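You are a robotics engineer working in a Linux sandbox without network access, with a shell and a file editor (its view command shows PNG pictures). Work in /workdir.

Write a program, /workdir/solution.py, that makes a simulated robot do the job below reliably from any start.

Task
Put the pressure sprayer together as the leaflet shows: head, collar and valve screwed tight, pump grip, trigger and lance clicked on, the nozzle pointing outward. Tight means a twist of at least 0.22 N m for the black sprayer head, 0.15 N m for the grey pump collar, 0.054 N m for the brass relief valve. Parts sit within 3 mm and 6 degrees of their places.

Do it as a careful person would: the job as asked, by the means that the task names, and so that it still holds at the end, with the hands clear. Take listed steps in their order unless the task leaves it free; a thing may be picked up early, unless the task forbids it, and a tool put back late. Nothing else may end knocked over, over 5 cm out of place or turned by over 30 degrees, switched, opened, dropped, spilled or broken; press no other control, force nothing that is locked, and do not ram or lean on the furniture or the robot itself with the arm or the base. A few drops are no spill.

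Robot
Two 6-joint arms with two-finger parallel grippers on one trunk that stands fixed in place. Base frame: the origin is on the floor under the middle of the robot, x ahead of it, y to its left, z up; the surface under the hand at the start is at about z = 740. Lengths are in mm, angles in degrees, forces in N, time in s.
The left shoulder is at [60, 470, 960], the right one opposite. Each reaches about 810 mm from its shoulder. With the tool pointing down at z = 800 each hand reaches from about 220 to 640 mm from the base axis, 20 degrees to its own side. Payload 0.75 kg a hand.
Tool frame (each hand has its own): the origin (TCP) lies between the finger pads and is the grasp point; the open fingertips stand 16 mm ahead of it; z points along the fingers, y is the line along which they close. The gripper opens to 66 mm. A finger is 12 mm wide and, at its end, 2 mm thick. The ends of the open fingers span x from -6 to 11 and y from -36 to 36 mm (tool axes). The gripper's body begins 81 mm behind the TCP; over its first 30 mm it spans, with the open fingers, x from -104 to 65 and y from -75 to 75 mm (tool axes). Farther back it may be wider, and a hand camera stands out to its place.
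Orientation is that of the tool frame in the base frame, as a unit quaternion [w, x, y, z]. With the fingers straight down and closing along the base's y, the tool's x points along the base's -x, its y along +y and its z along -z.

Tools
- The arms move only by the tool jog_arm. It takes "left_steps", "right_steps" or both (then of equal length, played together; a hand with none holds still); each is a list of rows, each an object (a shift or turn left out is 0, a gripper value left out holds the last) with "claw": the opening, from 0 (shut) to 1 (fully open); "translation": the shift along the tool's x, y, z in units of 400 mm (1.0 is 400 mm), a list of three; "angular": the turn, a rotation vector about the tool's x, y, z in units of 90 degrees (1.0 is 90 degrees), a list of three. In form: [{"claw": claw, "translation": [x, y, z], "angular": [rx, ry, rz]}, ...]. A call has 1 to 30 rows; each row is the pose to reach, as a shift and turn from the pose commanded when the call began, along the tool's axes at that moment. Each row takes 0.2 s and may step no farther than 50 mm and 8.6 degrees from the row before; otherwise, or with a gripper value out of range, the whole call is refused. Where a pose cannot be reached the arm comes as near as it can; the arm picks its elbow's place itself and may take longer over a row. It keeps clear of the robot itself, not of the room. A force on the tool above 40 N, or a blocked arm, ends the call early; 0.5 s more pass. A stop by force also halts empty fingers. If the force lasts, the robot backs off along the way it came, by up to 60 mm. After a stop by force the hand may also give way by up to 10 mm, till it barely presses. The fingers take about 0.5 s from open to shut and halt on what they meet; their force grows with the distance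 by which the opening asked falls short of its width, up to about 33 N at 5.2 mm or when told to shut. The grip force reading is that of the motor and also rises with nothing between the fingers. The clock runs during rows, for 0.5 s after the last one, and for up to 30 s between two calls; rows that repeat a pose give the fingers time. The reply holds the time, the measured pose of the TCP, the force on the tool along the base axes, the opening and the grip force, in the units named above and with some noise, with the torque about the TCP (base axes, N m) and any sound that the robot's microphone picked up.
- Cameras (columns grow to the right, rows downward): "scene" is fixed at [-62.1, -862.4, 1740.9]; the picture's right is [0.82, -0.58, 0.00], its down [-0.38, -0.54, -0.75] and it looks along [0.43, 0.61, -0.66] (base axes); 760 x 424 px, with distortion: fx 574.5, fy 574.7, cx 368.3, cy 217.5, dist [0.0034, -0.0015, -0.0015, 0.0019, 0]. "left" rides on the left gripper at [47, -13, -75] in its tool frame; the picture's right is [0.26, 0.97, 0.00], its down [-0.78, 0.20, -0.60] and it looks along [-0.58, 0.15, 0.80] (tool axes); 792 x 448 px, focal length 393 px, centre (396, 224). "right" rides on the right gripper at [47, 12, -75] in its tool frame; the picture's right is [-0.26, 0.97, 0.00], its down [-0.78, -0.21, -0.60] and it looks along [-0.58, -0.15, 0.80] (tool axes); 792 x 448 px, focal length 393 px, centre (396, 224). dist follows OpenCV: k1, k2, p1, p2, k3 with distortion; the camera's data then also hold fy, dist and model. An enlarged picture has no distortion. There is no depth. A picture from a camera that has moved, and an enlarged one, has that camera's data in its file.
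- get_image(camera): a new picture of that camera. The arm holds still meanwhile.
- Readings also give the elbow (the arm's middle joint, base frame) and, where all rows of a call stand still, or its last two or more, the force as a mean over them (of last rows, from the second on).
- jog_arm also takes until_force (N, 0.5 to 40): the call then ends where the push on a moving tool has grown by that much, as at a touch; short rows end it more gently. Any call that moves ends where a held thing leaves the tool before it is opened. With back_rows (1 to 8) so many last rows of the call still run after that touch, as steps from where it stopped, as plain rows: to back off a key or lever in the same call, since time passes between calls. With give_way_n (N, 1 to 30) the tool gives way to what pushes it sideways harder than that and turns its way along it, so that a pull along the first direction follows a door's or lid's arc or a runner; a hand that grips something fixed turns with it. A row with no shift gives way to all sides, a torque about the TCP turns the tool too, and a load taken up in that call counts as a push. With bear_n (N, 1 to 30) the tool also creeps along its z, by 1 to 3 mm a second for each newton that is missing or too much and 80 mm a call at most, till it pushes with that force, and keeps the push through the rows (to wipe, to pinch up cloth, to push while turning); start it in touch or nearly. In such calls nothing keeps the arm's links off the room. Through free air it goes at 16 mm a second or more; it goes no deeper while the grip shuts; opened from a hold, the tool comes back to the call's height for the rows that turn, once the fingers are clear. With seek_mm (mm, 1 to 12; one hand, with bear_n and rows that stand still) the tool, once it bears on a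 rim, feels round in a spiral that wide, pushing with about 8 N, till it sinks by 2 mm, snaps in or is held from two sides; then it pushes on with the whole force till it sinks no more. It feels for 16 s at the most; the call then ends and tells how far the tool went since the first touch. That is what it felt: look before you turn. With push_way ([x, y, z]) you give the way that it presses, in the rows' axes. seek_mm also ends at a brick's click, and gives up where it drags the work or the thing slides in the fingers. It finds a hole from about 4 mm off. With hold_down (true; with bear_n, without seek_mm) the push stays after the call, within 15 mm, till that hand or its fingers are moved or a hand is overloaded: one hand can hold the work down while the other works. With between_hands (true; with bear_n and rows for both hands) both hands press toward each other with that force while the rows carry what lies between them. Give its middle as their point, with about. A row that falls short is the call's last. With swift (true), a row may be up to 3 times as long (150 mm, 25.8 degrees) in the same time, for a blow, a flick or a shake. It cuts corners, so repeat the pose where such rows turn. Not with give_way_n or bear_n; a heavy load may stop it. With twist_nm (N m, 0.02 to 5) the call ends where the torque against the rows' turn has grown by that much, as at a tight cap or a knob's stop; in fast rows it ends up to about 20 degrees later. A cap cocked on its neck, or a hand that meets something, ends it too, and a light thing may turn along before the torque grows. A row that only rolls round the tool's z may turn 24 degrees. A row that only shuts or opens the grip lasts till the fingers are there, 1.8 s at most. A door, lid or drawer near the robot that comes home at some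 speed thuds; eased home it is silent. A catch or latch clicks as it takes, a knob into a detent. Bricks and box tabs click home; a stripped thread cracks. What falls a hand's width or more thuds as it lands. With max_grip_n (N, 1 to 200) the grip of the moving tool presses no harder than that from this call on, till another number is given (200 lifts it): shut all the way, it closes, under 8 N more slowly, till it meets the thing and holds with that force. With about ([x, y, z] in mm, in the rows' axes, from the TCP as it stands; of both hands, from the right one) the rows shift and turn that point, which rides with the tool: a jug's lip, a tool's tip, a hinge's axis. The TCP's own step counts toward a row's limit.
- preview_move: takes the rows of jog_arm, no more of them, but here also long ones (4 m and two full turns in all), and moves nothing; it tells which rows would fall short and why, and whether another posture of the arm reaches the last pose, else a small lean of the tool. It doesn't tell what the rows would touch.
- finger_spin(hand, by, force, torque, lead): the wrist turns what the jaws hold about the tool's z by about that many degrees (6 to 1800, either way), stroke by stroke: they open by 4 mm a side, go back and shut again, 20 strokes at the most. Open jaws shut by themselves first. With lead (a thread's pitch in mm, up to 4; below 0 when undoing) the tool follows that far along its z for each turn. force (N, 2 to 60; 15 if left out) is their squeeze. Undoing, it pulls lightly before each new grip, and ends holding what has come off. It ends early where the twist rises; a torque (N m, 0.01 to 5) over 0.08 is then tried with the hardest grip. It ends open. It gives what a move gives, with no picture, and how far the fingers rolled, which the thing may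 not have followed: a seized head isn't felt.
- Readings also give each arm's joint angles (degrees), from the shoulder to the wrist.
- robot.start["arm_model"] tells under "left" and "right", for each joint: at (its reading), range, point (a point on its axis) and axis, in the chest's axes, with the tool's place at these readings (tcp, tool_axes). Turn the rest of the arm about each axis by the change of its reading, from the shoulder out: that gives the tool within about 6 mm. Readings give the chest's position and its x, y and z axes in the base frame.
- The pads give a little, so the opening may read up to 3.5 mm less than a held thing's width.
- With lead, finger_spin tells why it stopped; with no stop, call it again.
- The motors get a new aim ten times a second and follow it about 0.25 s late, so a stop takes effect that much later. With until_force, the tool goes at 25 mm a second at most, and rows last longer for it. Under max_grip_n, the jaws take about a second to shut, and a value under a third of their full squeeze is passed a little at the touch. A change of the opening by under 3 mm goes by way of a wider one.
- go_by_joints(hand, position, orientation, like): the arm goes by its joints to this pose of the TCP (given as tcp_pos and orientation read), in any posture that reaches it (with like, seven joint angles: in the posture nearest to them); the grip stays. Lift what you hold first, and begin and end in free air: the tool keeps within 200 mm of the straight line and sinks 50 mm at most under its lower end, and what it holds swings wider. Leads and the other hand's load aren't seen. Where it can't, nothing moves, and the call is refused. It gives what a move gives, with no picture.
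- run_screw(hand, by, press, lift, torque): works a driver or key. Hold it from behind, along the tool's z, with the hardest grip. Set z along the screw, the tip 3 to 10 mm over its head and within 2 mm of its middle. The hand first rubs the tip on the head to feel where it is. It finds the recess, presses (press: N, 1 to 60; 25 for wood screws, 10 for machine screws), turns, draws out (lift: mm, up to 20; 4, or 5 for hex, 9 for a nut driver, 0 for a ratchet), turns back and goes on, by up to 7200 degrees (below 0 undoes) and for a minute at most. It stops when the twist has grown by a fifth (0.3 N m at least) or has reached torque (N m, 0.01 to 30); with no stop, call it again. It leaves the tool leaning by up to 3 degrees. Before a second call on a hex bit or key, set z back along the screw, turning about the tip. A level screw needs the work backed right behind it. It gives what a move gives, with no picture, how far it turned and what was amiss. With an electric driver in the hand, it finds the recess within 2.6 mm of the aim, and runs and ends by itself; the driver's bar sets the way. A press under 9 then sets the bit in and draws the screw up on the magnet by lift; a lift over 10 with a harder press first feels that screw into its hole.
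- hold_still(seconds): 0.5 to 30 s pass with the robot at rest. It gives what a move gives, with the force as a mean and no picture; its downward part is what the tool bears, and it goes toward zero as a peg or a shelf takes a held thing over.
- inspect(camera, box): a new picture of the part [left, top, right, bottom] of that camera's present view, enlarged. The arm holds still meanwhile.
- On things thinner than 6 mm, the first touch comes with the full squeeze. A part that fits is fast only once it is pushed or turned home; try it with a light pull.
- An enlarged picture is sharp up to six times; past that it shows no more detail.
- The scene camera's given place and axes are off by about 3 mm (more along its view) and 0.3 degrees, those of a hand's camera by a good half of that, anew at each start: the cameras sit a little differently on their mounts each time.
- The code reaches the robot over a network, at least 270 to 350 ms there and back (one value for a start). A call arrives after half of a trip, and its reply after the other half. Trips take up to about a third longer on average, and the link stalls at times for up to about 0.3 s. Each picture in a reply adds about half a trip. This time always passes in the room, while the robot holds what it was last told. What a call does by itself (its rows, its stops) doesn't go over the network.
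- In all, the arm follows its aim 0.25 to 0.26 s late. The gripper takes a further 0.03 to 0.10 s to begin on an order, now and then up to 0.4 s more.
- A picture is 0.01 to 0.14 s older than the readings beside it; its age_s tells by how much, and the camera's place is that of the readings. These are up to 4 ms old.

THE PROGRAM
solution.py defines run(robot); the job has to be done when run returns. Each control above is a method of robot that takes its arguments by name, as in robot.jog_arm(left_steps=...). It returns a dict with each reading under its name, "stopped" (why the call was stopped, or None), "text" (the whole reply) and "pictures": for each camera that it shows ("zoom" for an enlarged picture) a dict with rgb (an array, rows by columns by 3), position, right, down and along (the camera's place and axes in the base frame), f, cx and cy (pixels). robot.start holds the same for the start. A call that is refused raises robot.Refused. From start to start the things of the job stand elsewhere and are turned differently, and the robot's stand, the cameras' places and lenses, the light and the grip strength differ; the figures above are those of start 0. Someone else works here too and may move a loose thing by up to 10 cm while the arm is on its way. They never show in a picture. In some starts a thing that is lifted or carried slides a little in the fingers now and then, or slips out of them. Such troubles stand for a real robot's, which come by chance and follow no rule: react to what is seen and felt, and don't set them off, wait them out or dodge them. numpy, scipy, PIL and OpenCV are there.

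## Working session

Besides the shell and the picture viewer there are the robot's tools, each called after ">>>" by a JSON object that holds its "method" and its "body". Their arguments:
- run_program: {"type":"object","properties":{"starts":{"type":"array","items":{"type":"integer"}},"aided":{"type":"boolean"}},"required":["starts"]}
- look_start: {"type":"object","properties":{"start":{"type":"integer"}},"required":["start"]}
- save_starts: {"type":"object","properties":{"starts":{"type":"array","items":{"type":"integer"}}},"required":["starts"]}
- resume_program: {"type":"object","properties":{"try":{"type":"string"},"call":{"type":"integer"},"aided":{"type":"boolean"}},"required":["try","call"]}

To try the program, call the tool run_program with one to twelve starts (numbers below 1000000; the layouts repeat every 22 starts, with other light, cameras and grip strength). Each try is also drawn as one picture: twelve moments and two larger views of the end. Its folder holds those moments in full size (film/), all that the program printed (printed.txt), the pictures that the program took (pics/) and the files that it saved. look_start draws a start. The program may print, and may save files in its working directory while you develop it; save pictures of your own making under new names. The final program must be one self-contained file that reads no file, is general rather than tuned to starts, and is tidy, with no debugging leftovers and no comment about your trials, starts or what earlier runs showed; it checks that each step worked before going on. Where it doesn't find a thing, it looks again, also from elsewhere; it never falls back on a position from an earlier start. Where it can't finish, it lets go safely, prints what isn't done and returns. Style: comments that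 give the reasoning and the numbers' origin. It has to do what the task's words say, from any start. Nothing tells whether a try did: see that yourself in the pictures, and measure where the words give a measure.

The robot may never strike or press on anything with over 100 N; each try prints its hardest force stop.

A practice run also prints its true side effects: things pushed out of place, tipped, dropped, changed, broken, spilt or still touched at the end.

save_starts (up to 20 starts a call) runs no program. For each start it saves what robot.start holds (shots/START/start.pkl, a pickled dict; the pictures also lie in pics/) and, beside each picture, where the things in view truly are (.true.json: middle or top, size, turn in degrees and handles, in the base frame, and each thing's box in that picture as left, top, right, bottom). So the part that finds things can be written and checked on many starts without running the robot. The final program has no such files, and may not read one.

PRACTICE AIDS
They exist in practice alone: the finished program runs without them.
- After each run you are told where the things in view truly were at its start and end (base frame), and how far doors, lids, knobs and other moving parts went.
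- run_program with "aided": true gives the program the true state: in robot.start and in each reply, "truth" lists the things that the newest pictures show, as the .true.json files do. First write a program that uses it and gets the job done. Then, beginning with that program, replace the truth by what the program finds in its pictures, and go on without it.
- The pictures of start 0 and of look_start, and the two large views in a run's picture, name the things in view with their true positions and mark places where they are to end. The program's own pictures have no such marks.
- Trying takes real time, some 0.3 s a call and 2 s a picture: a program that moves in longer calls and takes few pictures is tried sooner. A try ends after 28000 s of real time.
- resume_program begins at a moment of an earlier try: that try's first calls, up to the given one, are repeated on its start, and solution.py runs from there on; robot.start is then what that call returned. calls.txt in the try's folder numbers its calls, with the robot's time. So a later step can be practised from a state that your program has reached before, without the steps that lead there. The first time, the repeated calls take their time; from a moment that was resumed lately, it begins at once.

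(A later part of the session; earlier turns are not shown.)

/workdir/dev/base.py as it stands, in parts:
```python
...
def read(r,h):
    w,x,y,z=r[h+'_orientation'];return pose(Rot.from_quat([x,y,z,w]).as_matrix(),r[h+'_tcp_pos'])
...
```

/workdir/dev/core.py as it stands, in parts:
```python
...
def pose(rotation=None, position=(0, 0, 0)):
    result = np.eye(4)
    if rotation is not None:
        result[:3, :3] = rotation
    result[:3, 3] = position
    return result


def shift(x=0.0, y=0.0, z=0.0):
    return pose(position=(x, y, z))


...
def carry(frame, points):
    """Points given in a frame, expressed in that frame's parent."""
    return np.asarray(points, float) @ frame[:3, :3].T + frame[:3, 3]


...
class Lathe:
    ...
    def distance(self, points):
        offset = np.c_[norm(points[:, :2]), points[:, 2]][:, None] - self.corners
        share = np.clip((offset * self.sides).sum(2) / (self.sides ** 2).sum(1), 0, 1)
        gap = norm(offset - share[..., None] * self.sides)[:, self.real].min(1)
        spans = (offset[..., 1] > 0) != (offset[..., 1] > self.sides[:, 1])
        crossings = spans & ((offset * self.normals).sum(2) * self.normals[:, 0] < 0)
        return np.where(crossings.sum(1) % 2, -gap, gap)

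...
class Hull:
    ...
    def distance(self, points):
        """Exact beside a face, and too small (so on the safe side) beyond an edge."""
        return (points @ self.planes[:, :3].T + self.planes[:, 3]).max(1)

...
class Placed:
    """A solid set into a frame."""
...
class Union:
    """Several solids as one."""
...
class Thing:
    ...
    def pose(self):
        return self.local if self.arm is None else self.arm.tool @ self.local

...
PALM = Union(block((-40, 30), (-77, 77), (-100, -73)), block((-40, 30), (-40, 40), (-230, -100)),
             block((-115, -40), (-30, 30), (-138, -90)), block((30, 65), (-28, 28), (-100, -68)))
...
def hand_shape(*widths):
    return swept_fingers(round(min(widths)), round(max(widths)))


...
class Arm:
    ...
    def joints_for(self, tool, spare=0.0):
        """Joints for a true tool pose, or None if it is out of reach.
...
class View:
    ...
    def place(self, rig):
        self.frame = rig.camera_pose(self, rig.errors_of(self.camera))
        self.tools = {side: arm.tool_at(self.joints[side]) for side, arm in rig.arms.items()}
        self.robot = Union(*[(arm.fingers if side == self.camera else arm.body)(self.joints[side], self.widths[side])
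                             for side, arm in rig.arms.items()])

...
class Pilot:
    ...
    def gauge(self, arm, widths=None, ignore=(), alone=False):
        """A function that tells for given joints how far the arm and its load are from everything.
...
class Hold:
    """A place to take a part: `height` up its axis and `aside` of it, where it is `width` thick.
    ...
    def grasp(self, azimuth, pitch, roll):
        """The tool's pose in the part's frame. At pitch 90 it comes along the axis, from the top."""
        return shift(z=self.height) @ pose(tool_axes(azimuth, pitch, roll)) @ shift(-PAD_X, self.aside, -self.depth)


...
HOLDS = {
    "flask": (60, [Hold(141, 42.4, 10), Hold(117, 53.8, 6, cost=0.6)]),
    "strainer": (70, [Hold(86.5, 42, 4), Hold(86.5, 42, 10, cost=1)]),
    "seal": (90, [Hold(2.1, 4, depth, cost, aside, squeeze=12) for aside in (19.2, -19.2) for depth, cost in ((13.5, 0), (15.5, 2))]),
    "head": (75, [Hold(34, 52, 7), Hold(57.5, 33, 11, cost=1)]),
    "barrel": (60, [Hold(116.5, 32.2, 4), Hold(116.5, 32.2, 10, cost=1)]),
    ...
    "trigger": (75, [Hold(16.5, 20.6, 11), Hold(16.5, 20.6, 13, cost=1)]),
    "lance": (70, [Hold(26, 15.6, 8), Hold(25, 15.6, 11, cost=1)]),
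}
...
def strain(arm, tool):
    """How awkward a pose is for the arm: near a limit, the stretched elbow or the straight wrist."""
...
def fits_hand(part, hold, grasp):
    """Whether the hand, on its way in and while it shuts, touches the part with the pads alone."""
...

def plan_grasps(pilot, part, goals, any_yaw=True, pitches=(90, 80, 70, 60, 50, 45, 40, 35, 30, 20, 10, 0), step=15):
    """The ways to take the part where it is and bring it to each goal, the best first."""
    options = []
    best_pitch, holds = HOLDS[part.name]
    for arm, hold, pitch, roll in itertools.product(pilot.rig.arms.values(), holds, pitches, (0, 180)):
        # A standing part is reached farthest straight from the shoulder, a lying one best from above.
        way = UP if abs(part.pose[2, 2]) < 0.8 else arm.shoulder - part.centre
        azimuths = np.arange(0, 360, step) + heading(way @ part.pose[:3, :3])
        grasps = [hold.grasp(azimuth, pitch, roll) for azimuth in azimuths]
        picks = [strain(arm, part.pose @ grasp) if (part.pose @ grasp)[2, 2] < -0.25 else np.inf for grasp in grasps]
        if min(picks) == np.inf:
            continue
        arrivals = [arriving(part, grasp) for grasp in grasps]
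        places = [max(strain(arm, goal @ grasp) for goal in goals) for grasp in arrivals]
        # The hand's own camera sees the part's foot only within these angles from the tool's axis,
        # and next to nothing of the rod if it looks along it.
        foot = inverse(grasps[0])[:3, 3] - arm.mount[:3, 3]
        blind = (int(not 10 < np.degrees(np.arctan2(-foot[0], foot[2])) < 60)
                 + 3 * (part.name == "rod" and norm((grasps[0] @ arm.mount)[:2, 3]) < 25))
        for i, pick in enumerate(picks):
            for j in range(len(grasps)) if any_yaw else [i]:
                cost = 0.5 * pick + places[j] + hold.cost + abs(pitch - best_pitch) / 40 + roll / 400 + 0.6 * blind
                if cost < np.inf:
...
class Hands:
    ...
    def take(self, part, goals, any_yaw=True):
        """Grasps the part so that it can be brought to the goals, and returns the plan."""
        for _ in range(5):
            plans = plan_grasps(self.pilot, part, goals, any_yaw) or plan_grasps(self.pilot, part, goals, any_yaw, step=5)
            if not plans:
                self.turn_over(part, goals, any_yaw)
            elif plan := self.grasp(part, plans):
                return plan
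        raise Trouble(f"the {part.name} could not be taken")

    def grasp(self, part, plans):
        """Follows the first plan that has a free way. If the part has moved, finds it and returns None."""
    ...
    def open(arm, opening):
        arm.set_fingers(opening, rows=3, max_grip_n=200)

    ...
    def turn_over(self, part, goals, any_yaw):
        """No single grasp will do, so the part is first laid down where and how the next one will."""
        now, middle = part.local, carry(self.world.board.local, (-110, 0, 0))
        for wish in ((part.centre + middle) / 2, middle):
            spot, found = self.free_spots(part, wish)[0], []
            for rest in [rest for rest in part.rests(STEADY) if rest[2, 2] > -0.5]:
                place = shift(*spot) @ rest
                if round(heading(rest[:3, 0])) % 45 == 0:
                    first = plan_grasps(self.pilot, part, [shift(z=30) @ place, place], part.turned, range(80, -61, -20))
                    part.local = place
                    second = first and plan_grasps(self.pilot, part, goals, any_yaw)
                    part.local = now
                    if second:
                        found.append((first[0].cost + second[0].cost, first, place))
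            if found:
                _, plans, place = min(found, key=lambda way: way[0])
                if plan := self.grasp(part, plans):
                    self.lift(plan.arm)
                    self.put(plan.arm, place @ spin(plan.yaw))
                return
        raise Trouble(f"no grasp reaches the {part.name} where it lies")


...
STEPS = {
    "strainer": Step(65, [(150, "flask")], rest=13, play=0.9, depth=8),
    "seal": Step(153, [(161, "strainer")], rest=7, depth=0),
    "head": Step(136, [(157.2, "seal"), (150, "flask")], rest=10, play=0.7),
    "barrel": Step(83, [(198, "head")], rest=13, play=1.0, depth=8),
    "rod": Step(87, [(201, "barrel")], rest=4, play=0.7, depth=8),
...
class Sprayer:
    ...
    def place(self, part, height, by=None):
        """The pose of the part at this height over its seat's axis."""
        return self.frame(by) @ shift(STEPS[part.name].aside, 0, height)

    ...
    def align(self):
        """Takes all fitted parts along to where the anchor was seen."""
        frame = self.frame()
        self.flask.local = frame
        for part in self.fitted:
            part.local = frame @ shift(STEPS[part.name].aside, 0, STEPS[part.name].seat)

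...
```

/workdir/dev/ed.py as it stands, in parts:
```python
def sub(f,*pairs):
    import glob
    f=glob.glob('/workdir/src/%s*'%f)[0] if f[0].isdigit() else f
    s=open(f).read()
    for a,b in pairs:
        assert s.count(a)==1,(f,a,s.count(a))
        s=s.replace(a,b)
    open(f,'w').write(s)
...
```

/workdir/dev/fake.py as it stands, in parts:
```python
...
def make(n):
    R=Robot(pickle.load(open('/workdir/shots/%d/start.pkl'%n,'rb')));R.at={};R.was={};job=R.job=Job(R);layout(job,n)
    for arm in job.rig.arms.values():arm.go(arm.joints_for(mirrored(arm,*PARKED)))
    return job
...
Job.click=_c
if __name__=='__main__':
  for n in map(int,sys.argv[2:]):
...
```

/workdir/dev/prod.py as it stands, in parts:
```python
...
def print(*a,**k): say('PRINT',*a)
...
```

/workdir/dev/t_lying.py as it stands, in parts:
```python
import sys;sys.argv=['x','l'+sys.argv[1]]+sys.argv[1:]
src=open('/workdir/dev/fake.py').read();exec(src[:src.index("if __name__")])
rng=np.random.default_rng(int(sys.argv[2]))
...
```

View /workdir/v/m.png

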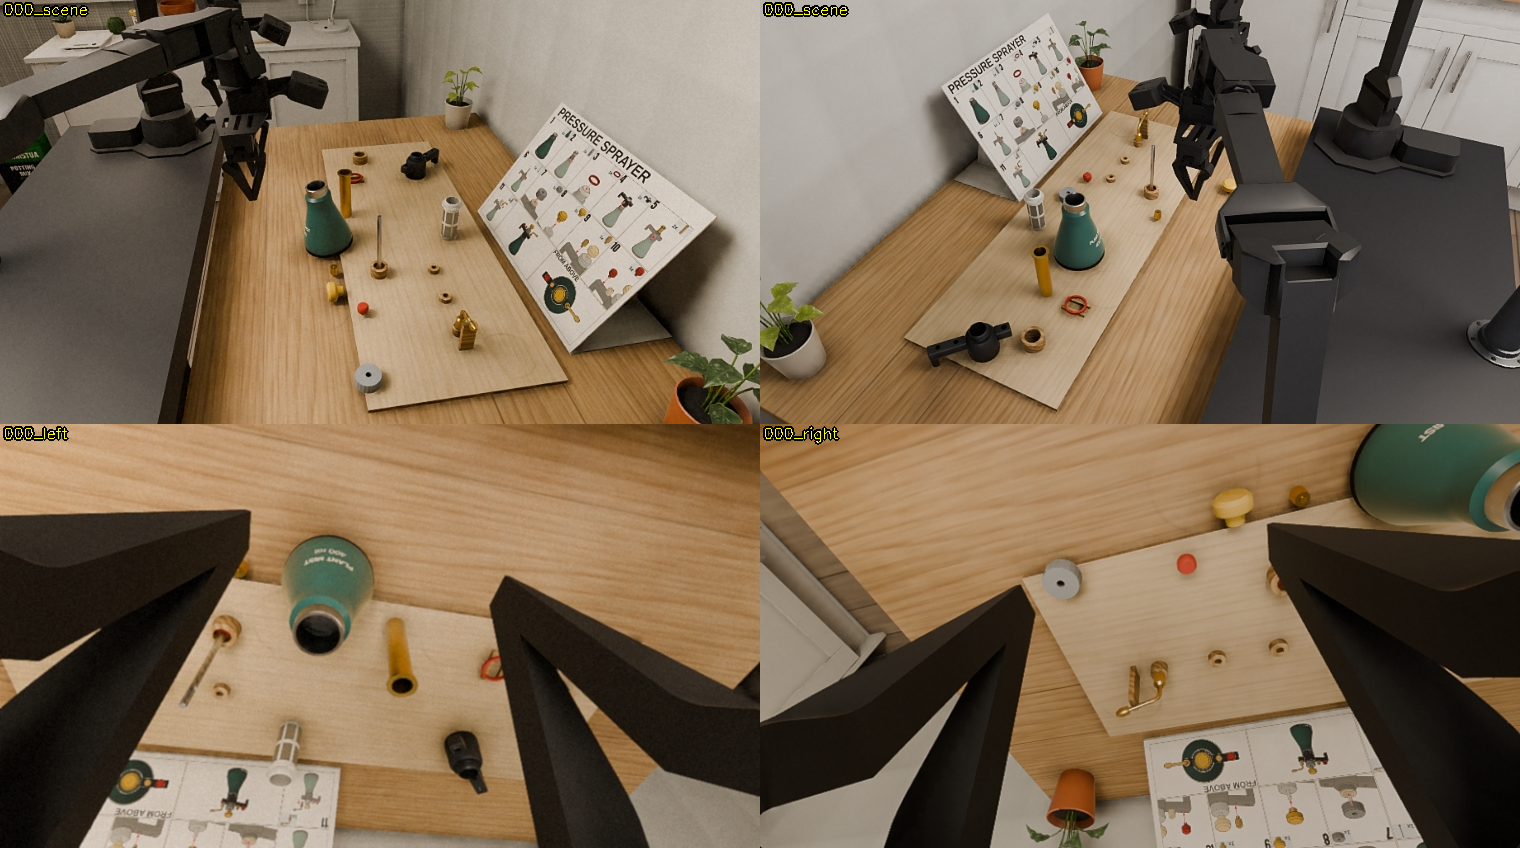

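```bash
cd /workdir; cat > /tmp/l17.py <<'E'
import sys
sys.argv=['x','c']
exec(open('/workdir/dev/fake.py').read().replace("if __name__=='__main__':","if 0:"))
for n in (17,21,5,1):
    job=make(n)
    W=job.world;part=W.parts['lance'];arm=job.rig.arms['right']
    for p in W.parts.values():
        if p is not part:p.local=None
    builtins.print('layout',n)
    for hold in HOLDS['lance'][1]:
      for pitch in (70,60,50,45,40,30):
        for roll in (0,):
            row=[]
            for az in range(-180,180,5):
                g=hold.grasp(az,pitch,roll);s=strain(arm,part.pose@g)
                if s<np.inf and fits_hand(part,hold,g):
                    r=[]
                    for back in (0,20,45):
                        j=arm.joints_for(part.pose@g@shift(z=-back))
                        r.append(-9 if j is None else job.pilot.gauge(arm,(hold.opening if back else hold.width,hold.opening),[part],alone=True)(j))
                    if min(r)>-1:row.append('%d:s%.1f r%.1f'%(az,s,min(r)))
            builtins.print(hold.height,pitch,roll,' '.join(row))
E
./py /tmp/l17.py; cat /tmp/b.txt | tail -3
```

```text
layout 17
26 70 0 175:s1.1 r0.0
26 60 0 -180:s0.7 r-0.0 50:s0.4 r1.6 55:s0.1 r1.7 60:s0.1 r1.3
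26 50 0 -180:s0.2 r-0.3 50:s0.2 r1.9 55:s0.2 r1.3 60:s0.2 r1.4 65:s0.2 r1.7 70:s0.2 r1.0
26 45 0 -180:s0.3 r-0.5 50:s0.2 r1.4 55:s0.2 r2.0 60:s0.2 r2.0 65:s0.2 r1.6 70:s0.2 r1.6 75:s0.3 r0.7 80:s0.3 r-1.0
26 40 0 -180:s0.6 r-0.5 50:s0.3 r1.7 55:s0.3 r1.9 60:s0.3 r2.0 65:s0.3 r1.5 70:s0.3 r1.8 75:s0.4 r1.5 80:s0.5 r0.1
26 30 0 50:s1.3 r2.0 55:s0.4 r2.2 60:s0.5 r2.1 65:s0.5 r2.1 70:s0.6 r2.6 75:s0.6 r2.7 80:s0.7 r2.3 85:s0.9 r0.9
25 70 0 175:s1.0 r-0.0
25 60 0 -180:s0.5 r-0.2 50:s0.4 r2.8 55:s0.1 r3.1 60:s0.1 r2.6 65:s0.1 r0.3
25 50 0 -180:s0.2 r-0.4 50:s0.2 r2.4 55:s0.2 r2.6 60:s0.2 r2.4 65:s0.2 r2.4 70:s0.2 r2.2 75:s0.2 r0.4
25 45 0 -180:s0.2 r-0.7 50:s0.2 r2.6 55:s0.2 r2.2 60:s0.2 r2.3 65:s0.2 r2.2 70:s0.2 r2.9 75:s0.3 r1.7 80:s0.3 r0.5
25 40 0 -180:s0.5 r-0.6 50:s0.3 r2.9 55:s0.3 r2.2 60:s0.3 r2.3 65:s0.3 r2.7 70:s0.3 r2.2 75:s0.4 r2.7 80:s0.5 r1.2 85:s0.8 r-0.3
25 30 0 50:s1.3 r2.5 55:s0.4 r2.9 60:s0.5 r3.1 65:s0.5 r2.5 70:s0.6 r2.5 75:s0.6 r2.5 80:s0.7 r2.4 85:s0.9 r1.8 90:s1.3 r0.2
layout 21
26 70 0 -180:s0.2 r1.0 -175:s0.6 r0.0 35:s0.6 r2.0 40:s0.3 r2.3 175:s0.1 r0.0
26 60 0 -180:s0.1 r-0.0 35:s0.4 r1.6 40:s0.1 r1.9 45:s0.1 r1.7 50:s0.1 r1.6 55:s0.1 r1.7 60:s0.1 r1.3
26 50 0 -180:s0.2 r-0.3 35:s0.7 r1.7 40:s0.2 r1.4 45:s0.2 r1.7 50:s0.2 r1.9 55:s0.2 r1.3 60:s0.2 r1.4 65:s0.2 r1.7 70:s0.2 r1.0
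26 45 0 -180:s0.2 r-0.5 35:s1.2 r1.6 40:s0.2 r2.0 45:s0.2 r1.6 50:s0.3 r1.4 55:s0.3 r2.0 60:s0.3 r2.0 65:s0.3 r1.6 70:s0.3 r1.6 75:s0.4 r0.7 80:s0.8 r-1.0
26 40 0 -180:s0.3 r-0.5 40:s0.3 r2.0 45:s0.3 r1.5 50:s0.3 r1.7 55:s0.3 r1.9 60:s0.4 r2.0 65:s0.4 r1.5 70:s0.4 r1.8 75:s0.5 r1.5 80:s0.9 r0.1
26 30 0 -180:s1.1 r-0.6 40:s1.3 r2.4 45:s0.4 r2.2 50:s0.5 r2.0 55:s0.5 r2.2 60:s0.6 r2.1 65:s0.6 r2.1 70:s0.7 r2.6 75:s0.8 r2.7 80:s0.9 r2.3 85:s1.2 r0.9
25 70 0 -180:s0.2 r0.9 -175:s0.6 r-0.0 35:s0.6 r3.6 40:s0.3 r3.3 45:s0.1 r3.6 175:s0.1 r-0.0
25 60 0 -180:s0.1 r-0.2 35:s0.4 r2.7 40:s0.1 r3.0 45:s0.1 r2.7 50:s0.1 r2.8 55:s0.1 r3.1 60:s0.1 r2.6 65:s0.1 r0.3
25 50 0 -180:s0.2 r-0.4 35:s0.7 r2.4 40:s0.2 r2.8 45:s0.2 r2.6 50:s0.2 r2.4 55:s0.2 r2.6 60:s0.2 r2.4 65:s0.2 r2.4 70:s0.2 r2.2 75:s0.2 r0.4
25 45 0 -180:s0.2 r-0.7 35:s1.1 r2.5 40:s0.2 r2.6 45:s0.2 r2.2 50:s0.3 r2.6 55:s0.3 r2.2 60:s0.3 r2.3 65:s0.3 r2.2 70:s0.3 r2.9 75:s0.4 r1.7 80:s0.8 r0.5
25 40 0 -180:s0.3 r-0.6 40:s0.3 r2.3 45:s0.3 r2.6 50:s0.3 r2.9 55:s0.3 r2.2 60:s0.4 r2.3 65:s0.4 r2.7 70:s0.4 r2.2 75:s0.5 r2.7 80:s0.9 r1.2 85:s1.3 r-0.3
25 30 0 -180:s1.1 r-0.8 40:s1.2 r3.1 45:s0.4 r2.4 50:s0.5 r2.5 55:s0.5 r2.9 60:s0.6 r3.1 65:s0.6 r2.5 70:s0.7 r2.5 75:s0.8 r2.5 80:s0.9 r2.4 85:s1.2 r1.8 90:s1.6 r0.2
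layout 5
26 70 0 -180:s0.1 r1.0 -175:s0.1 r0.0 15:s1.4 r2.2 20:s0.5 r1.9 25:s0.1 r2.0 30:s0.1 r2.0 35:s0.1 r2.0 40:s0.1 r2.3 175:s0.1 r0.0
26 60 0 -180:s0.1 r-0.0 20:s1.0 r2.2 25:s0.2 r2.4 30:s0.1 r1.8 35:s0.1 r1.6 40:s0.1 r1.9 45:s0.1 r1.7 50:s0.1 r1.6 55:s0.1 r1.7 60:s0.1 r1.3
26 50 0 -180:s0.2 r-0.3 25:s0.3 r1.6 30:s0.2 r1.7 35:s0.2 r1.7 40:s0.2 r1.4 45:s0.2 r1.7 50:s0.2 r1.9 55:s0.2 r1.3 60:s0.2 r1.4 65:s0.2 r1.7 70:s0.3 r1.0
26 45 0 -180:s0.3 r-0.5 25:s1.0 r1.6 30:s0.3 r1.6 35:s0.3 r1.6 40:s0.3 r2.0 45:s0.3 r1.6 50:s0.3 r1.4 55:s0.3 r2.0 60:s0.3 r2.0 65:s0.3 r1.6 70:s0.5 r1.6 75:s0.8 r0.7 80:s1.2 r-1.0
26 40 0 -180:s0.3 r-0.5 30:s0.3 r1.8 35:s0.3 r1.5 40:s0.3 r2.0 45:s0.3 r1.5 50:s0.4 r1.7 55:s0.4 r1.9 60:s0.4 r2.0 65:s0.5 r1.5 70:s0.5 r1.8 75:s0.9 r1.5 80:s1.3 r0.1
26 30 0 -180:s1.1 r-0.6 35:s0.4 r2.0 40:s0.4 r2.4 45:s0.5 r2.2 50:s0.5 r2.0 55:s0.6 r2.2 60:s0.7 r2.1 65:s0.8 r2.1 70:s0.9 r2.6 75:s1.0 r2.7 80:s1.2 r2.3 85:s1.6 r0.9
25 70 0 -180:s0.1 r0.9 -175:s0.1 r-0.0 15:s1.3 r3.5 20:s0.5 r3.4 25:s0.1 r3.6 30:s0.1 r3.4 35:s0.1 r3.6 40:s0.1 r3.3 45:s0.1 r3.6 175:s0.1 r-0.0
25 60 0 -180:s0.1 r-0.2 20:s1.0 r2.9 25:s0.2 r2.7 30:s0.1 r3.1 35:s0.1 r2.7 40:s0.1 r3.0 45:s0.1 r2.7 50:s0.1 r2.8 55:s0.1 r3.1 60:s0.1 r2.6 65:s0.1 r0.3
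25 50 0 -180:s0.2 r-0.4 25:s0.3 r3.1 30:s0.2 r2.7 35:s0.2 r2.4 40:s0.2 r2.8 45:s0.2 r2.6 50:s0.2 r2.4 55:s0.2 r2.6 60:s0.2 r2.4 65:s0.2 r2.4 70:s0.3 r2.2 75:s0.6 r0.4
25 45 0 -180:s0.3 r-0.7 25:s1.0 r2.9 30:s0.3 r2.4 35:s0.3 r2.5 40:s0.3 r2.6 45:s0.3 r2.2 50:s0.3 r2.6 55:s0.3 r2.2 60:s0.3 r2.3 65:s0.3 r2.2 70:s0.5 r2.9 75:s0.8 r1.7 80:s1.2 r0.5
25 40 0 -180:s0.3 r-0.6 30:s0.3 r2.5 35:s0.3 r2.7 40:s0.3 r2.3 45:s0.3 r2.6 50:s0.4 r2.9 55:s0.4 r2.2 60:s0.4 r2.3 65:s0.5 r2.7 70:s0.5 r2.2 75:s0.9 r2.7 80:s1.3 r1.2 85:s1.7 r-0.3
25 30 0 -180:s1.1 r-0.8 35:s0.4 r2.5 40:s0.4 r3.1 45:s0.5 r2.4 50:s0.5 r2.5 55:s0.6 r2.9 60:s0.7 r3.1 65:s0.8 r2.5 70:s0.9 r2.5 75:s1.0 r2.5 80:s1.2 r2.4 85:s1.6 r1.8 90:s2.0 r0.2
layout 1
26 70 0 -180:s0.1 r1.0 -175:s0.1 r0.0 0:s0.5 r2.3 5:s0.2 r2.5 10:s0.2 r2.6 15:s0.2 r2.2 20:s0.2 r1.9 25:s0.1 r2.0 30:s0.1 r2.0 35:s0.1 r2.0 40:s0.1 r2.3 175:s0.1 r0.0
26 60 0 -180:s0.2 r-0.0 10:s0.5 r1.5 15:s0.2 r1.7 20:s0.2 r2.2 25:s0.2 r2.4 30:s0.2 r1.8 35:s0.2 r1.6 40:s0.2 r1.9 45:s0.2 r1.7 50:s0.1 r1.6 55:s0.1 r1.7 60:s0.1 r1.3
26 50 0 -180:s0.3 r-0.3 20:s0.3 r1.4 25:s0.3 r1.6 30:s0.3 r1.7 35:s0.3 r1.7 40:s0.3 r1.4 45:s0.3 r1.7 50:s0.3 r1.9 55:s0.3 r1.3 60:s0.3 r1.4 65:s0.3 r1.7 70:s0.3 r1.0
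26 45 0 -180:s0.3 r-0.5 20:s0.7 r1.4 25:s0.3 r1.6 30:s0.3 r1.6 35:s0.3 r1.6 40:s0.3 r2.0 45:s0.3 r1.6 50:s0.3 r1.4 55:s0.3 r2.0 60:s0.4 r2.0 65:s0.4 r1.6 70:s0.4 r1.6 75:s0.6 r0.7 80:s0.9 r-1.0
26 40 0 -180:s0.4 r-0.5 25:s0.3 r1.5 30:s0.3 r1.8 35:s0.4 r1.5 40:s0.4 r2.0 45:s0.4 r1.5 50:s0.4 r1.7 55:s0.4 r1.9 60:s0.5 r2.0 65:s0.5 r1.5 70:s0.6 r1.8 75:s0.6 r1.5 80:s0.9 r0.1
26 30 0 -180:s0.5 r-0.6 30:s0.6 r2.3 35:s0.4 r2.0 40:s0.5 r2.4 45:s0.5 r2.2 50:s0.6 r2.0 55:s0.6 r2.2 60:s0.7 r2.1 65:s0.7 r2.1 70:s0.8 r2.6 75:s1.0 r2.7 80:s1.1 r2.3 85:s1.3 r0.9
25 70 0 -180:s0.1 r0.9 -175:s0.1 r-0.0 0:s0.6 r3.4 5:s0.3 r3.6 10:s0.2 r3.7 15:s0.2 r3.5 20:s0.2 r3.4 25:s0.1 r3.6 30:s0.1 r3.4 35:s0.1 r3.6 40:s0.1 r3.3 45:s0.1 r3.6 175:s0.1 r-0.0
25 60 0 -180:s0.2 r-0.2 10:s0.6 r3.5 15:s0.2 r3.0 20:s0.2 r2.9 25:s0.2 r2.7 30:s0.2 r3.1 35:s0.2 r2.7 40:s0.2 r3.0 45:s0.2 r2.7 50:s0.1 r2.8 55:s0.1 r3.1 60:s0.1 r2.6 65:s0.1 r0.3
25 50 0 -180:s0.3 r-0.4 20:s0.3 r2.9 25:s0.3 r3.1 30:s0.3 r2.7 35:s0.3 r2.4 40:s0.3 r2.8 45:s0.3 r2.6 50:s0.3 r2.4 55:s0.3 r2.6 60:s0.3 r2.4 65:s0.3 r2.4 70:s0.3 r2.2 75:s0.5 r0.4
25 45 0 -180:s0.3 r-0.7 20:s0.7 r2.8 25:s0.3 r2.9 30:s0.3 r2.4 35:s0.3 r2.5 40:s0.3 r2.6 45:s0.3 r2.2 50:s0.3 r2.6 55:s0.3 r2.2 60:s0.4 r2.3 65:s0.4 r2.2 70:s0.4 r2.9 75:s0.6 r1.7 80:s0.9 r0.5
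25 40 0 -180:s0.4 r-0.6 25:s0.3 r2.5 30:s0.3 r2.5 35:s0.4 r2.7 40:s0.4 r2.3 45:s0.4 r2.6 50:s0.4 r2.9 55:s0.4 r2.2 60:s0.5 r2.3 65:s0.5 r2.7 70:s0.6 r2.2 75:s0.6 r2.7 80:s0.9 r1.2 85:s1.3 r-0.3
25 30 0 -180:s0.5 r-0.8 30:s0.6 r2.5 35:s0.4 r2.5 40:s0.5 r3.1 45:s0.5 r2.4 50:s0.6 r2.5 55:s0.6 r2.9 60:s0.7 r3.1 65:s0.7 r2.5 70:s0.8 r2.5 75:s1.0 r2.5 80:s1.1 r2.4 85:s1.3 r1.8 90:s1.5 r0.2
14 t861 cpu43 [291. -38.] []
15 t882 cpu57 [280. -47.] []
16 t928 cpu45 [290. -40.] []
```

```bash
cd /workdir; grep -h -B1 "grasp(lance)" /tmp/fakea/out.txt /tmp/fakeb/out.txt | grep -v "grasp(lance)" | grep -v "^--" | cut -c1-200; echo; grep -h -B1 "grasp(lance)" runs/038*/out.txt | grep -v "grasp(lance)" | grep -v "^--"| cut -c1-200; cat dev/prod.py; tail -3 /tmp/fakeb/out.txt; tail -3 /tmp/b.txt
```

```text
[407 p76 926s] plans plan(r c1.7 h26 pitch80 roll0 yaw0) plan(r c1.7 h26 pitch80 roll0 yaw0) cpu1
[814 p156 874s] plans plan(r c1.7 h26 pitch80 roll0 yaw0) plan(r c1.7 h26 pitch80 roll0 yaw0) cpu1
[1225 p218 899s] plans plan(r c1.7 h26 pitch80 roll0 yaw0) plan(r c1.8 h26 pitch80 roll0 yaw0) cpu0
[1622 p260 828s] plans plan(r c1.6 h26 pitch90 roll0 yaw0) plan(r c1.6 h26 pitch90 roll0 yaw0) cpu1
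[2019 p311 881s] plans plan(r c1.7 h26 pitch90 roll0 yaw0) plan(r c1.8 h26 pitch80 roll0 yaw0) cpu1
[2429 p365 894s] plans plan(r c1.7 h26 pitch80 roll0 yaw0) plan(r c1.9 h26 pitch80 roll0 yaw0) cpu0
[2815 p418 832s] plans plan(r c1.6 h26 pitch90 roll0 yaw0) plan(r c1.8 h26 pitch90 roll0 yaw0) cpu1
[3210 p460 832s] plans plan(r c1.6 h26 pitch90 roll0 yaw0) plan(r c1.7 h26 pitch90 roll0 yaw0) cpu1
[3613 p505 893s] plans plan(r c1.6 h26 pitch90 roll0 yaw0) plan(r c1.9 h26 pitch80 roll0 yaw0) cpu1
[4013 p551 856s] plans plan(r c1.7 h26 pitch90 roll0 yaw0) plan(r c1.7 h26 pitch80 roll0 yaw0) cpu1
[4411 p601 842s] plans plan(r c1.7 h26 pitch90 roll0 yaw0) plan(r c1.8 h26 pitch90 roll0 yaw0) cpu1
[388 p72 887s] plans plan(r c1.9 h26 pitch80 roll0 yaw0) plan(r c2.3 h25 pitch80 roll0 yaw0) cpu0
[1228 p316 865s] plans plan(r c1.6 h26 pitch90 roll0 yaw0) plan(r c1.7 h26 pitch90 roll0 yaw0) cpu1
[1635 p384 885s] plans plan(r c1.6 h26 pitch90 roll0 yaw0) plan(r c1.7 h26 pitch90 roll0 yaw0) cpu1
[2032 p438 847s] plans plan(r c1.6 h26 pitch90 roll0 yaw0) plan(r c1.7 h26 pitch90 roll0 yaw0) cpu1
[2422 p481 819s] plans plan(r c1.6 h26 pitch90 roll0 yaw0) plan(r c2.0 h26 pitch90 roll0 yaw0) cpu1
[2816 p536 844s] plans plan(r c1.7 h26 pitch80 roll0 yaw0) plan(r c1.7 h26 pitch80 roll0 yaw0) cpu1
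[3212 p580 864s] plans plan(r c1.6 h26 pitch90 roll0 yaw0) plan(r c1.6 h26 pitch90 roll0 yaw0) cpu1
[3641 p674 945s] plans plan(r c1.7 h26 pitch80 roll0 yaw0) plan(r c1.8 h26 pitch80 roll0 yaw0) cpu1
[4049 p730 864s] plans plan(r c1.7 h26 pitch80 roll0 yaw0) plan(r c1.8 h26 pitch80 roll0 yaw0) cpu1

[933 p2200 1532s] plans plan(r c1.0 h26 pitch70 roll0 yaw0) plan(r c1.2 h26 pitch80 roll0 yaw0) cpu1
[935 p2266 1560s] plans plan(r c1.0 h26 pitch70 roll0 yaw0) plan(r c1.2 h26 pitch80 roll0 yaw0) cpu1
[988 p2339 1660s] plans plan(r c1.3 h26 pitch70 roll0 yaw0) plan(r c1.5 h26 pitch80 roll0 yaw0) cpu1
[1022 p2490 1811s] plans plan(r c1.0 h26 pitch70 roll0 yaw0) plan(r c1.3 h26 pitch60 roll0 yaw0) cpu0
[954 p2202 1543s] plans plan(r c1.1 h26 pitch70 roll0 yaw0) plan(r c1.2 h26 pitch80 roll0 yaw0) cpu1
[862 p2120 1497s] plans plan(r c1.6 h26 pitch60 roll0 yaw0) plan(r c2.4 h26 pitch70 roll0 yaw0) cpu0
[918 p2204 1593s] plans plan(r c1.0 h26 pitch60 roll0 yaw0) plan(r c1.5 h26 pitch70 roll0 yaw0) cpu0
[932 p2227 1619s] turn_over(lance False)
[858 p2189 1536s] plans plan(r c1.0 h26 pitch70 roll0 yaw0) plan(r c1.3 h26 pitch80 roll0 yaw0) cpu1
[931 p2311 1573s] plans plan(r c1.0 h26 pitch70 roll0 yaw0) plan(r c1.2 h26 pitch80 roll0 yaw0) cpu1
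# ---- hooks for the production job ----
import functools,traceback
RESUME=None;STOP_AFTER=None;SHOTS=True
def print(*a,**k): say('PRINT',*a)
def _name(x):
    if isinstance(x,Thing):return x.name
    if isinstance(x,Arm):return x.side[0].upper()
    if isinstance(x,(float,np.floating)):return '%.2f'%x
    if isinstance(x,(int,str,bool,np.integer,np.bool_)):return str(x)
    if isinstance(x,(list,tuple)) and x and isinstance(x[0],(Thing,Arm)):return '['+','.join(map(_name,x))+']'
    if isinstance(x,Plan):return 'plan(%s c%.1f h%.0f pitch%.0f roll%s yaw%.0f)'%(x.arm.side[0],x.cost,x.hold.height,np.degrees(np.arcsin(-x.grasp[2,2])),'0' if x.grasp[2,0]<=1e-6 else '180',x.yaw)
    return ''
_depth=[0]
def trace(cls,name,after=None,quiet=False):
    f=cls.__dict__[name];static=isinstance(f,staticmethod);f=getattr(cls,name)
    @functools.wraps(f)
    def g(*a,**k):
        lab=name+'('+' '.join(x for x in [_name(x) for x in a]+['%s=%s'%(n,_name(v)) for n,v in k.items() if _name(v)] if x)+')'
        if not quiet:say('.'*_depth[0]+lab)
        _depth[0]+=1;t0=time.process_time()
        try:r=f(*a,**k)
        except Exception as e:
            _depth[0]-=1
            if not getattr(e,'_said',0):say('.'*_depth[0]+'!!',lab,type(e).__name__,e);e._said=1
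            raise
        _depth[0]-=1;x=after(r,*a,**k) if after else '';dt=time.process_time()-t0
        if _name(r) or x or (quiet and dt>2):say('.'*_depth[0]+(lab if quiet else name),'->',_name(r),x or '','cpu%.0f'%dt if dt>2 else '')
        return r
    setattr(cls,name,staticmethod(g) if static else g)
def _tru(n):
    k={'flask':'flask','head':'head','collar':'collar','grip':'grip','rod':'rod','barrel':'barrel'}.get(n,n);t=truth(k)
    return '' if not t else 'true %s y%d t%d%s'%([round(v,1) for v in t['centre']],t['yaw'],t['tilt'],'' if t['n']>=_st['n']-2 else '(old)')
def _where(p): return 'None' if p.local is None else '%s t%.0f'%(p.centre.round(1),angle_between(p.pose[:3,2],UP))
def _off(sp,p):
    o=sp.offset(p);return 'off%s tilt%.1f yaw%.0f'%(o[:3,3].round(1),angle_between(o[:3,2],UP),heading(o[:3,0]))
_fits=[]
_fit_init=Fit.__init__
def _fi(s,*a):_fit_init(s,*a);s.locals=[t.local for t in s.movers];_fits.append(s);del _fits[:-4]
Fit.__init__=_fi
def _showfit(F,label):
    keep=[t.local for t in F.movers]
    for t,l in zip(F.movers,F.locals):t.local=l
    if SHOTS:
        for v,o in zip(F.views,F.state[6*len(F.movers):].reshape(-1,3)):wshot(v,F.movers,F.things,label,shift(*o)@v.frame)
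    for t,l in zip(F.movers,keep):t.local=l
    return ' '.join('%s q%.2f d%s r%s'%(t.name,F.quality[t],F.state[6*i+3:6*i+6].round(1),np.degrees(F.state[6*i:6*i+3]).round(1)) for i,t in enumerate(F.movers))+' '+''.join(v.camera[0] for v in F.views)
def wshot(view,things,occ,label,frame):
    import copy
    view=copy.copy(view);view.frame=frame;h,w=view.rgb.shape[:2];s=384/w
    im=cv2.resize(np.ascontiguousarray(view.rgb[:,:,::-1]),(384,217),interpolation=cv2.INTER_AREA);im=(255*(im/255)**.75).astype(np.uint8)
    for t in things:
        S=Sighting(view,t,occ,1.2)
        for p,m in zip(view.project(S.points)[0],S.matches()):
            q=np.clip((p+.5)*s-.5,-999,9999);cv2.circle(im,(int(q[0]*16),int(q[1]*16)),10,(0,255,0) if m>.3 else (255,0,255),-1,cv2.LINE_AA,4)
    if view.frame[2,1]>0:im=np.ascontiguousarray(im[::-1,::-1])
    l='%d %s %s'%(_st['n'],view.camera[0],label);cv2.putText(im,l,(2,12),0,.42,(0,0,0),3);cv2.putText(im,l,(2,12),0,.42,(0,255,255),1)
    _shots.append(1);cv2.imwrite('shot_%04d_%03d.jpg'%(_st['n'],len(_shots)),im)
trace(Eyes,'fit',lambda r,s,v,d:_showfit(_fits[-1],'+'.join(t.name for t in d)),True)
trace(Eyes,'search',lambda r,s,v,t,*a:_showfit(max([f for f in _fits if t in f.quality],key=lambda f:f.quality[t]),'search '+t.name),True)
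trace(Eyes,'survey',lambda r,s:'\n'+'\n'.join('   %s %s %s'%(p.name,_where(p),_tru(p.name)) for p in s.world.parts.values()))
trace(Eyes,'seek',lambda r,s,p,*a:_where(p)+' '+_tru(p.name));trace(Eyes,'confirm');trace(World,'find',None,True)
trace(Hands,'grasp',lambda r,s,p,*a:r and 'w%.1f q%s'%(r.arm.width,np.degrees(r.arm.joints).round()));trace(Hands,'release');trace(Hands,'put');trace(Hands,'put_aside');trace(Hands,'turn_over')
trace(Pilot,'travel',None,True);trace(Pilot,'watch',lambda r,s,arm,P,*a,**k:'az%.0f el%.0f d%.0f'%(lambda w:(heading(w),np.degrees(np.arcsin(-unit(w)[2])),norm(w)))(P.mean(0)-arm.camera_at(arm.joints)[:3,3]),True);trace(Pilot,'park',None,True)
def _settled(r,s,target,tol,point=PADS,tries=8):
    m=s.miss(target,point,s.joints);return 'miss%s %.1fdeg'%(m[3:].round(1),np.degrees(norm(m[:3]))) if norm(m/tol)>1 or tol[3]<1.05 else ''
trace(Arm,'settle',_settled,True)
trace(Sprayer,'locate',lambda r,s,a:'%s y%.0f %s %s'%(s.frame()[:3,3].round(1),heading(s.frame()[:3,0]),_tru('flask'),_tru('head') if s.head in s.fitted else ''),True);trace(Sprayer,'look_at',lambda r,s,p,a:_off(s,p)+' '+_tru(p.name),True)
trace(Screwer,'strokes',lambda r,s,*a:'M%.2f'%s.arm.reading('moment')[2],True);trace(Screwer,'tighten',None,True);trace(Screwer,'look',lambda r,s:_tru(s.part.name),True);trace(Screwer,'turn_sprayer');trace(Job,'face',lambda r,s,p:'y%.0f'%s.sprayer.heading,True);trace(Sprayer,'seek')
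trace(Job,'hold_over');trace(Job,'enter');trace(Job,'hook');trace(Job,'recover');trace(Job,'finish');trace(Job,'is_on_sprayer')
trace(Job,'measure',lambda r,s,arm,h,b:'rel%s tilt%.1f'%((arm.load.pose-s.sprayer.place(arm.load,h,b))[:3,3].round(1),angle_between(arm.load.pose[:3,2],UP)),True)
trace(Job,'lower',lambda r,s,arm,*a:_off(s.sprayer,arm.load),True);trace(Job,'line_up');trace(Job,'click')
_pg=plan_grasps
def plan_grasps(*a,**k):
    t0=time.process_time();r=_pg(*a,**k)
    if len(a)<5 and sys._getframe(1).f_code.co_name=='take':say('.'*_depth[0]+'plans',*map(_name,r[:2]),'cpu%.0f'%(time.process_time()-t0))
    return r
def job_state(job): return dict(yaw=job.yaw,clicked=[p.name for p in job.clicked],fitted=[p.name for p in job.sprayer.fitted],boards=job.eyes.boards,rng=job.pilot.random,pic=_st['pic'],readings={k:v for k,v in job.rig.link.readings.items() if k not in('pictures','left','right','scene','zoom')})
def job_restore(job,S):
    restore(job.rig,job.world,S);X=S['extra'];P=job.world.parts
    job.yaw=X['yaw'];job.clicked={P[n] for n in X['clicked']};job.sprayer.fitted=[P[n] for n in X['fitted']];job.eyes.boards=X['boards'];job.pilot.random=X['rng'];job.rig.link.readings=X['readings']
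_do=Job.do
class Enough(Exception):pass
def _do2(s,part):
    checkpoint(part.name,s.rig,s.world,job_state(s));t0,n0,c0=_st['t'],_st['n'],time.process_time();_do(s,part)
    say('DONE',part.name,'%.0fs %d calls cpu%.0f'%(_st['t']-t0,_st['n']-n0,time.process_time()-c0))
    if part.name==STOP_AFTER:raise Enough()
Job.do=_do2
_run=run
def run(robot):
    spy=Spy(robot)
    if RESUME:
        S=pickle.load(open(glob.glob('/workdir/runs/%s*/cp_%s.pkl'%RESUME)[0],'rb'));spy.start=pickle.load(open(S['start'],'rb'));_st.update(n=S['n'],start=S['start'])
        def go(job):
            job_restore(job,S)
            if 'left_tcp_pos' in robot.start:job.rig.link.readings=robot.start
            P=list(job.world.parts.values())
            for p in P[P.index(job.world.parts[RESUME[1]]):]:job.do(p)
        Job.run=go
    else:
        _st['start']='/workdir/cache/'+_key(robot.start)+'_start.pkl';pickle.dump(dict(robot.start),open(_st['start'],'wb'))
    try:_run(spy)
    except Enough:pass
    except Exception:say('CRASH',traceback.format_exc())
    say('END cpu %.0f'%time.process_time())
[4241 p746 389s] .measure(R 201 barrel) ->  rel[ 0.1 -0.7 -9.5] tilt1.7 
[4245 p746 397s] lower(R 4) ->  off[-0.6 -1.1  4.5] tilt0.0 yaw-90 
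[4245 p746 397s] release(R)
16 t928 cpu45 [290. -40.] []
18 t990 cpu89 [292.  43.] []
19 t914 cpu57 [294.  24.] []
```

```bash
cd /workdir; cat > /tmp/l17.py <<'E'
import sys
sys.argv=['x','c']
exec(open('/workdir/dev/fake.py').read().replace("if __name__=='__main__':","if 0:"))
for n in (17,):
    job=make(n)
    W=job.world;part=W.parts['lance'];arm=job.rig.arms['right']
    for p in W.parts.values():
        if p is not part:p.local=None
    builtins.print('layout',n)
    for hold in [Hold(26,15.6,8),Hold(29,15.6,9)]:
      for pitch in (90,85,80,75,70):
        for roll in (0,180):
            row=[]
            for az in range(-180,180,10):
                g=hold.grasp(az,pitch,roll);s=strain(arm,part.pose@g)
                if s<np.inf and fits_hand(part,hold,g):
                    r=[]
                    for back in (0,20,45):
                        j=arm.joints_for(part.pose@g@shift(z=-back))
                        r.append(-9 if j is None else job.pilot.gauge(arm,(hold.opening if back else hold.width,hold.opening),[part],alone=True)(j))
                    row.append('%d:s%.1f r%.1f'%(az,s,min(r)))
            builtins.print(hold.height,pitch,roll,' '.join(row))
    # place
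    sp=job.sprayer;sp.flask.local=shift(300,-100,740);sp.head.local=shift(300,-100,876)
    sp.fitted=[W.parts[k] for k in STEPS if k!='lance'];sp.align()
    part.local=sp.place(part,167.8)
    skin=np.vstack([carry(p.pose,p.skin) for p in sp.fitted])
    for hold in [Hold(26,15.6,8),Hold(29,15.6,9),Hold(25,15.6,12)]:
      for pitch in (90,80,70,60,45,30):
        builtins.print('place',hold.height,pitch,' '.join('%d:%.0f'%(az,Placed(Union(PALM,hand_shape(15.6,23.6)[0]),part.pose@hold.grasp(az,pitch,0)).distance(skin).min()) for az in range(0,181,15)))
E
./py /tmp/l17.py; cat /tmp/b.txt | tail -1
```

```text
layout 17
26 90 0 
26 90 180 
26 85 0 
26 85 180 
26 80 0 
26 80 180 
26 75 0 160:s0.5 r-0.3 170:s1.9 r2.6
26 75 180 170:s1.1 r-5.1
26 70 0 170:s0.4 r-1.1
26 70 180 50:s1.8 r2.8 60:s0.3 r1.7
29 90 0 
29 90 180 
29 85 0 
29 85 180 
29 80 0 
29 80 180 
29 75 0 160:s0.5 r1.1 170:s1.8 r4.0
29 75 180 170:s1.0 r-4.7
29 70 0 170:s0.4 r0.5
29 70 180 -180:s2.0 r-0.2 50:s1.7 r6.1 60:s0.3 r1.9
place 26 90 0:4 15:2 30:-2 45:-6 60:-10 75:-11 90:-11 105:-12 120:-12 135:-11 150:-10 165:-4 180:-0
place 26 80 0:-1 15:-5 30:-9 45:-11 60:-12 75:-12 90:-11 105:-11 120:-10 135:-7 150:-2 165:2 180:3
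place 26 70 0:-5 15:-11 30:-12 45:-12 60:-12 75:-12 90:-11 105:-9 120:-5 135:-0 150:2 165:2 180:3
place 26 60 0:-6 15:-13 30:-12 45:-13 60:-13 75:-12 90:-10 105:-5 120:-0 135:2 150:1 165:1 180:2
place 26 45 0:-7 15:-13 30:-13 45:-13 60:-12 75:-11 90:-5 105:0 120:2 135:1 150:1 165:2 180:2
place 26 30 0:-11 15:-13 30:-13 45:-12 60:-12 75:-6 90:-1 105:1 120:2 135:2 150:2 165:2 180:3
place 29 90 0:7 15:4 30:1 45:-5 60:-9 75:-11 90:-11 105:-11 120:-11 135:-11 150:-8 165:-3 180:1
place 29 80 0:1 15:-3 30:-6 45:-11 60:-11 75:-11 90:-11 105:-11 120:-8 135:-6 150:-1 165:4 180:7
place 29 70 0:-5 15:-8 30:-10 45:-12 60:-11 75:-12 90:-11 105:-8 120:-5 135:1 150:6 165:6 180:5
place 29 60 0:-7 15:-12 30:-12 45:-12 60:-12 75:-12 90:-9 105:-4 120:0 135:4 150:5 165:5 180:6
place 29 45 0:-7 15:-13 30:-13 45:-12 60:-12 75:-10 90:-4 105:1 120:3 135:4 150:4 165:5 180:5
place 29 30 0:-8 15:-13 30:-13 45:-12 60:-12 75:-5 90:-0 105:2 120:4 135:4 150:5 165:5 180:5
place 25 90 0:6 15:4 30:1 45:-5 60:-9 75:-11 90:-11 105:-11 120:-11 135:-11 150:-9 165:-4 180:1
place 25 80 0:-0 15:-4 30:-7 45:-11 60:-11 75:-11 90:-11 105:-11 120:-9 135:-6 150:-0 165:4 180:6
place 25 70 0:-5 15:-9 30:-10 45:-12 60:-11 75:-12 90:-11 105:-8 120:-4 135:2 150:5 165:5 180:4
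place 25 60 0:-7 15:-13 30:-12 45:-12 60:-12 75:-12 90:-9 105:-3 120:1 135:4 150:3 165:3 180:4
place 25 45 0:-7 15:-13 30:-13 45:-12 60:-12 75:-9 90:-3 105:1 120:3 135:3 150:3 165:3 180:4
place 25 30 0:-12 15:-13 30:-13 45:-11 60:-11 75:-5 90:0 105:3 120:3 135:3 150:3 165:3 180:3
20 t927 cpu45 [302. -40.] []
```

```bash
cd /workdir; cat dev/ed.py; cat > /tmp/e3.py <<'E'
from ed import *
sub('65',('''[Hold(26, 15.6, 8), Hold(25, 15.6, 11, cost=1)]''','''[Hold(27, 15.6, 8), Hold(30, 15.6, 9, cost=0.7)]'''),
('''def plan_grasps(pilot, part, goals, any_yaw=True, pitches=(90, 80, 70, 60, 50, 45, 40, 35, 30, 20, 10, 0), step=15):
    """The ways to take the part where it is and bring it to each goal, the best first."""
''','''def plan_grasps(pilot, part, goals, any_yaw=True):
    """The ways to take the part where it is and bring it to each goal, the best first.

    The search is finer where the choice is small: with a given yaw, or if a coarse one finds nothing.
    """
    return (any_yaw and search_grasps(pilot, part, goals, any_yaw, (90, 80, 70, 60, 50, 45, 40, 35, 30, 20, 10, 0), 15)
            or search_grasps(pilot, part, goals, any_yaw, range(90, -1, -5), 5))


def search_grasps(pilot, part, goals, any_yaw, pitches, step):
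'''),
('''        places = [max(strain(arm, goal @ grasp) for goal in goals) for grasp in arrivals]
''','''        places = [max(strain(arm, goal @ grasp) for goal in goals) if any_yaw or pick < np.inf else np.inf
                  for grasp, pick in zip(arrivals, picks)]
'''))
sub('75',('''plan_grasps(self.pilot, part, goals, any_yaw) or plan_grasps(self.pilot, part, goals, any_yaw, step=5)''','''plan_grasps(self.pilot, part, goals, any_yaw)'''),
('''first = plan_grasps(self.pilot, part, [shift(z=30) @ place, place], part.turned, range(80, -61, -20))''','''first = search_grasps(self.pilot, part, [shift(z=30) @ place, place], part.turned, range(80, -61, -20), 15)'''))
E
./py /tmp/e3.py; ./build dev/prod.py; (./py dev/fake.py a 17 2 > /tmp/a.txt &  ./py dev/fake.py b 5 21 > /tmp/b.txt; wait); cat /tmp/a.txt /tmp/b.txt;  grep -h -B2 "grasp(lance)" /tmp/fakea/out.txt /tmp/fakeb/out.txt | tail -16
```

```text
def sub(f,*pairs):
    import glob
    f=glob.glob('/workdir/src/%s*'%f)[0] if f[0].isdigit() else f
    s=open(f).read()
    for a,b in pairs:
        assert s.count(a)==1,(f,a,s.count(a))
        s=s.replace(a,b)
    open(f,'w').write(s)
def swap(f,start,end,new):
    """replaces from `start` up to (not including) `end`"""
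    import glob
    f=glob.glob('/workdir/src/%s*'%f)[0] if f[0].isdigit() else f
    s=open(f).read();assert s.count(start)==1,(f,start,s.count(start));i=s.index(start);j=s.index(end,i+1) if end else len(s)
    open(f,'w').write(s[:i]+new+s[j:])
17 t962 cpu138 [340.  70.] []
2 t940 cpu98 [290.  80.] []
5 t937 cpu83 [340.  70.] []
21 t942 cpu111 [340.  50.] []
[406 p136 918s] face(lance) ->  y-100 cpu26
[406 p137 918s] plans plan(r c2.4 h30 pitch75 roll0 yaw0) plan(r c2.4 h27 pitch75 roll0 yaw0) cpu1
[406 p137 918s] grasp(lance)
--
[816 p233 898s] face(lance) ->  y-85 cpu49
[816 p235 898s] plans plan(r c1.4 h27 pitch80 roll0 yaw0) plan(r c1.4 h27 pitch80 roll0 yaw0) cpu2
[816 p235 898s] grasp(lance)
--
[390 p80 894s] face(lance) ->  y-105 cpu36
[390 p82 894s] plans plan(r c1.3 h27 pitch75 roll0 yaw0) plan(r c1.4 h27 pitch80 roll0 yaw0) cpu2
[390 p82 894s] grasp(lance)
--
[798 p191 887s] face(lance) ->  y-97 cpu34
[798 p193 887s] plans plan(r c1.4 h27 pitch75 roll0 yaw0) plan(r c1.6 h27 pitch80 roll0 yaw0) cpu2
[798 p193 887s] grasp(lance)
```

```bash
cd /workdir; rm -rf cache/src_039; cp -r src cache/src_039; df -h . | tail -1; du -sh runs
```

```text
/dev/vda        252G  4.6G   77G   6% /
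3.0G	runs
```

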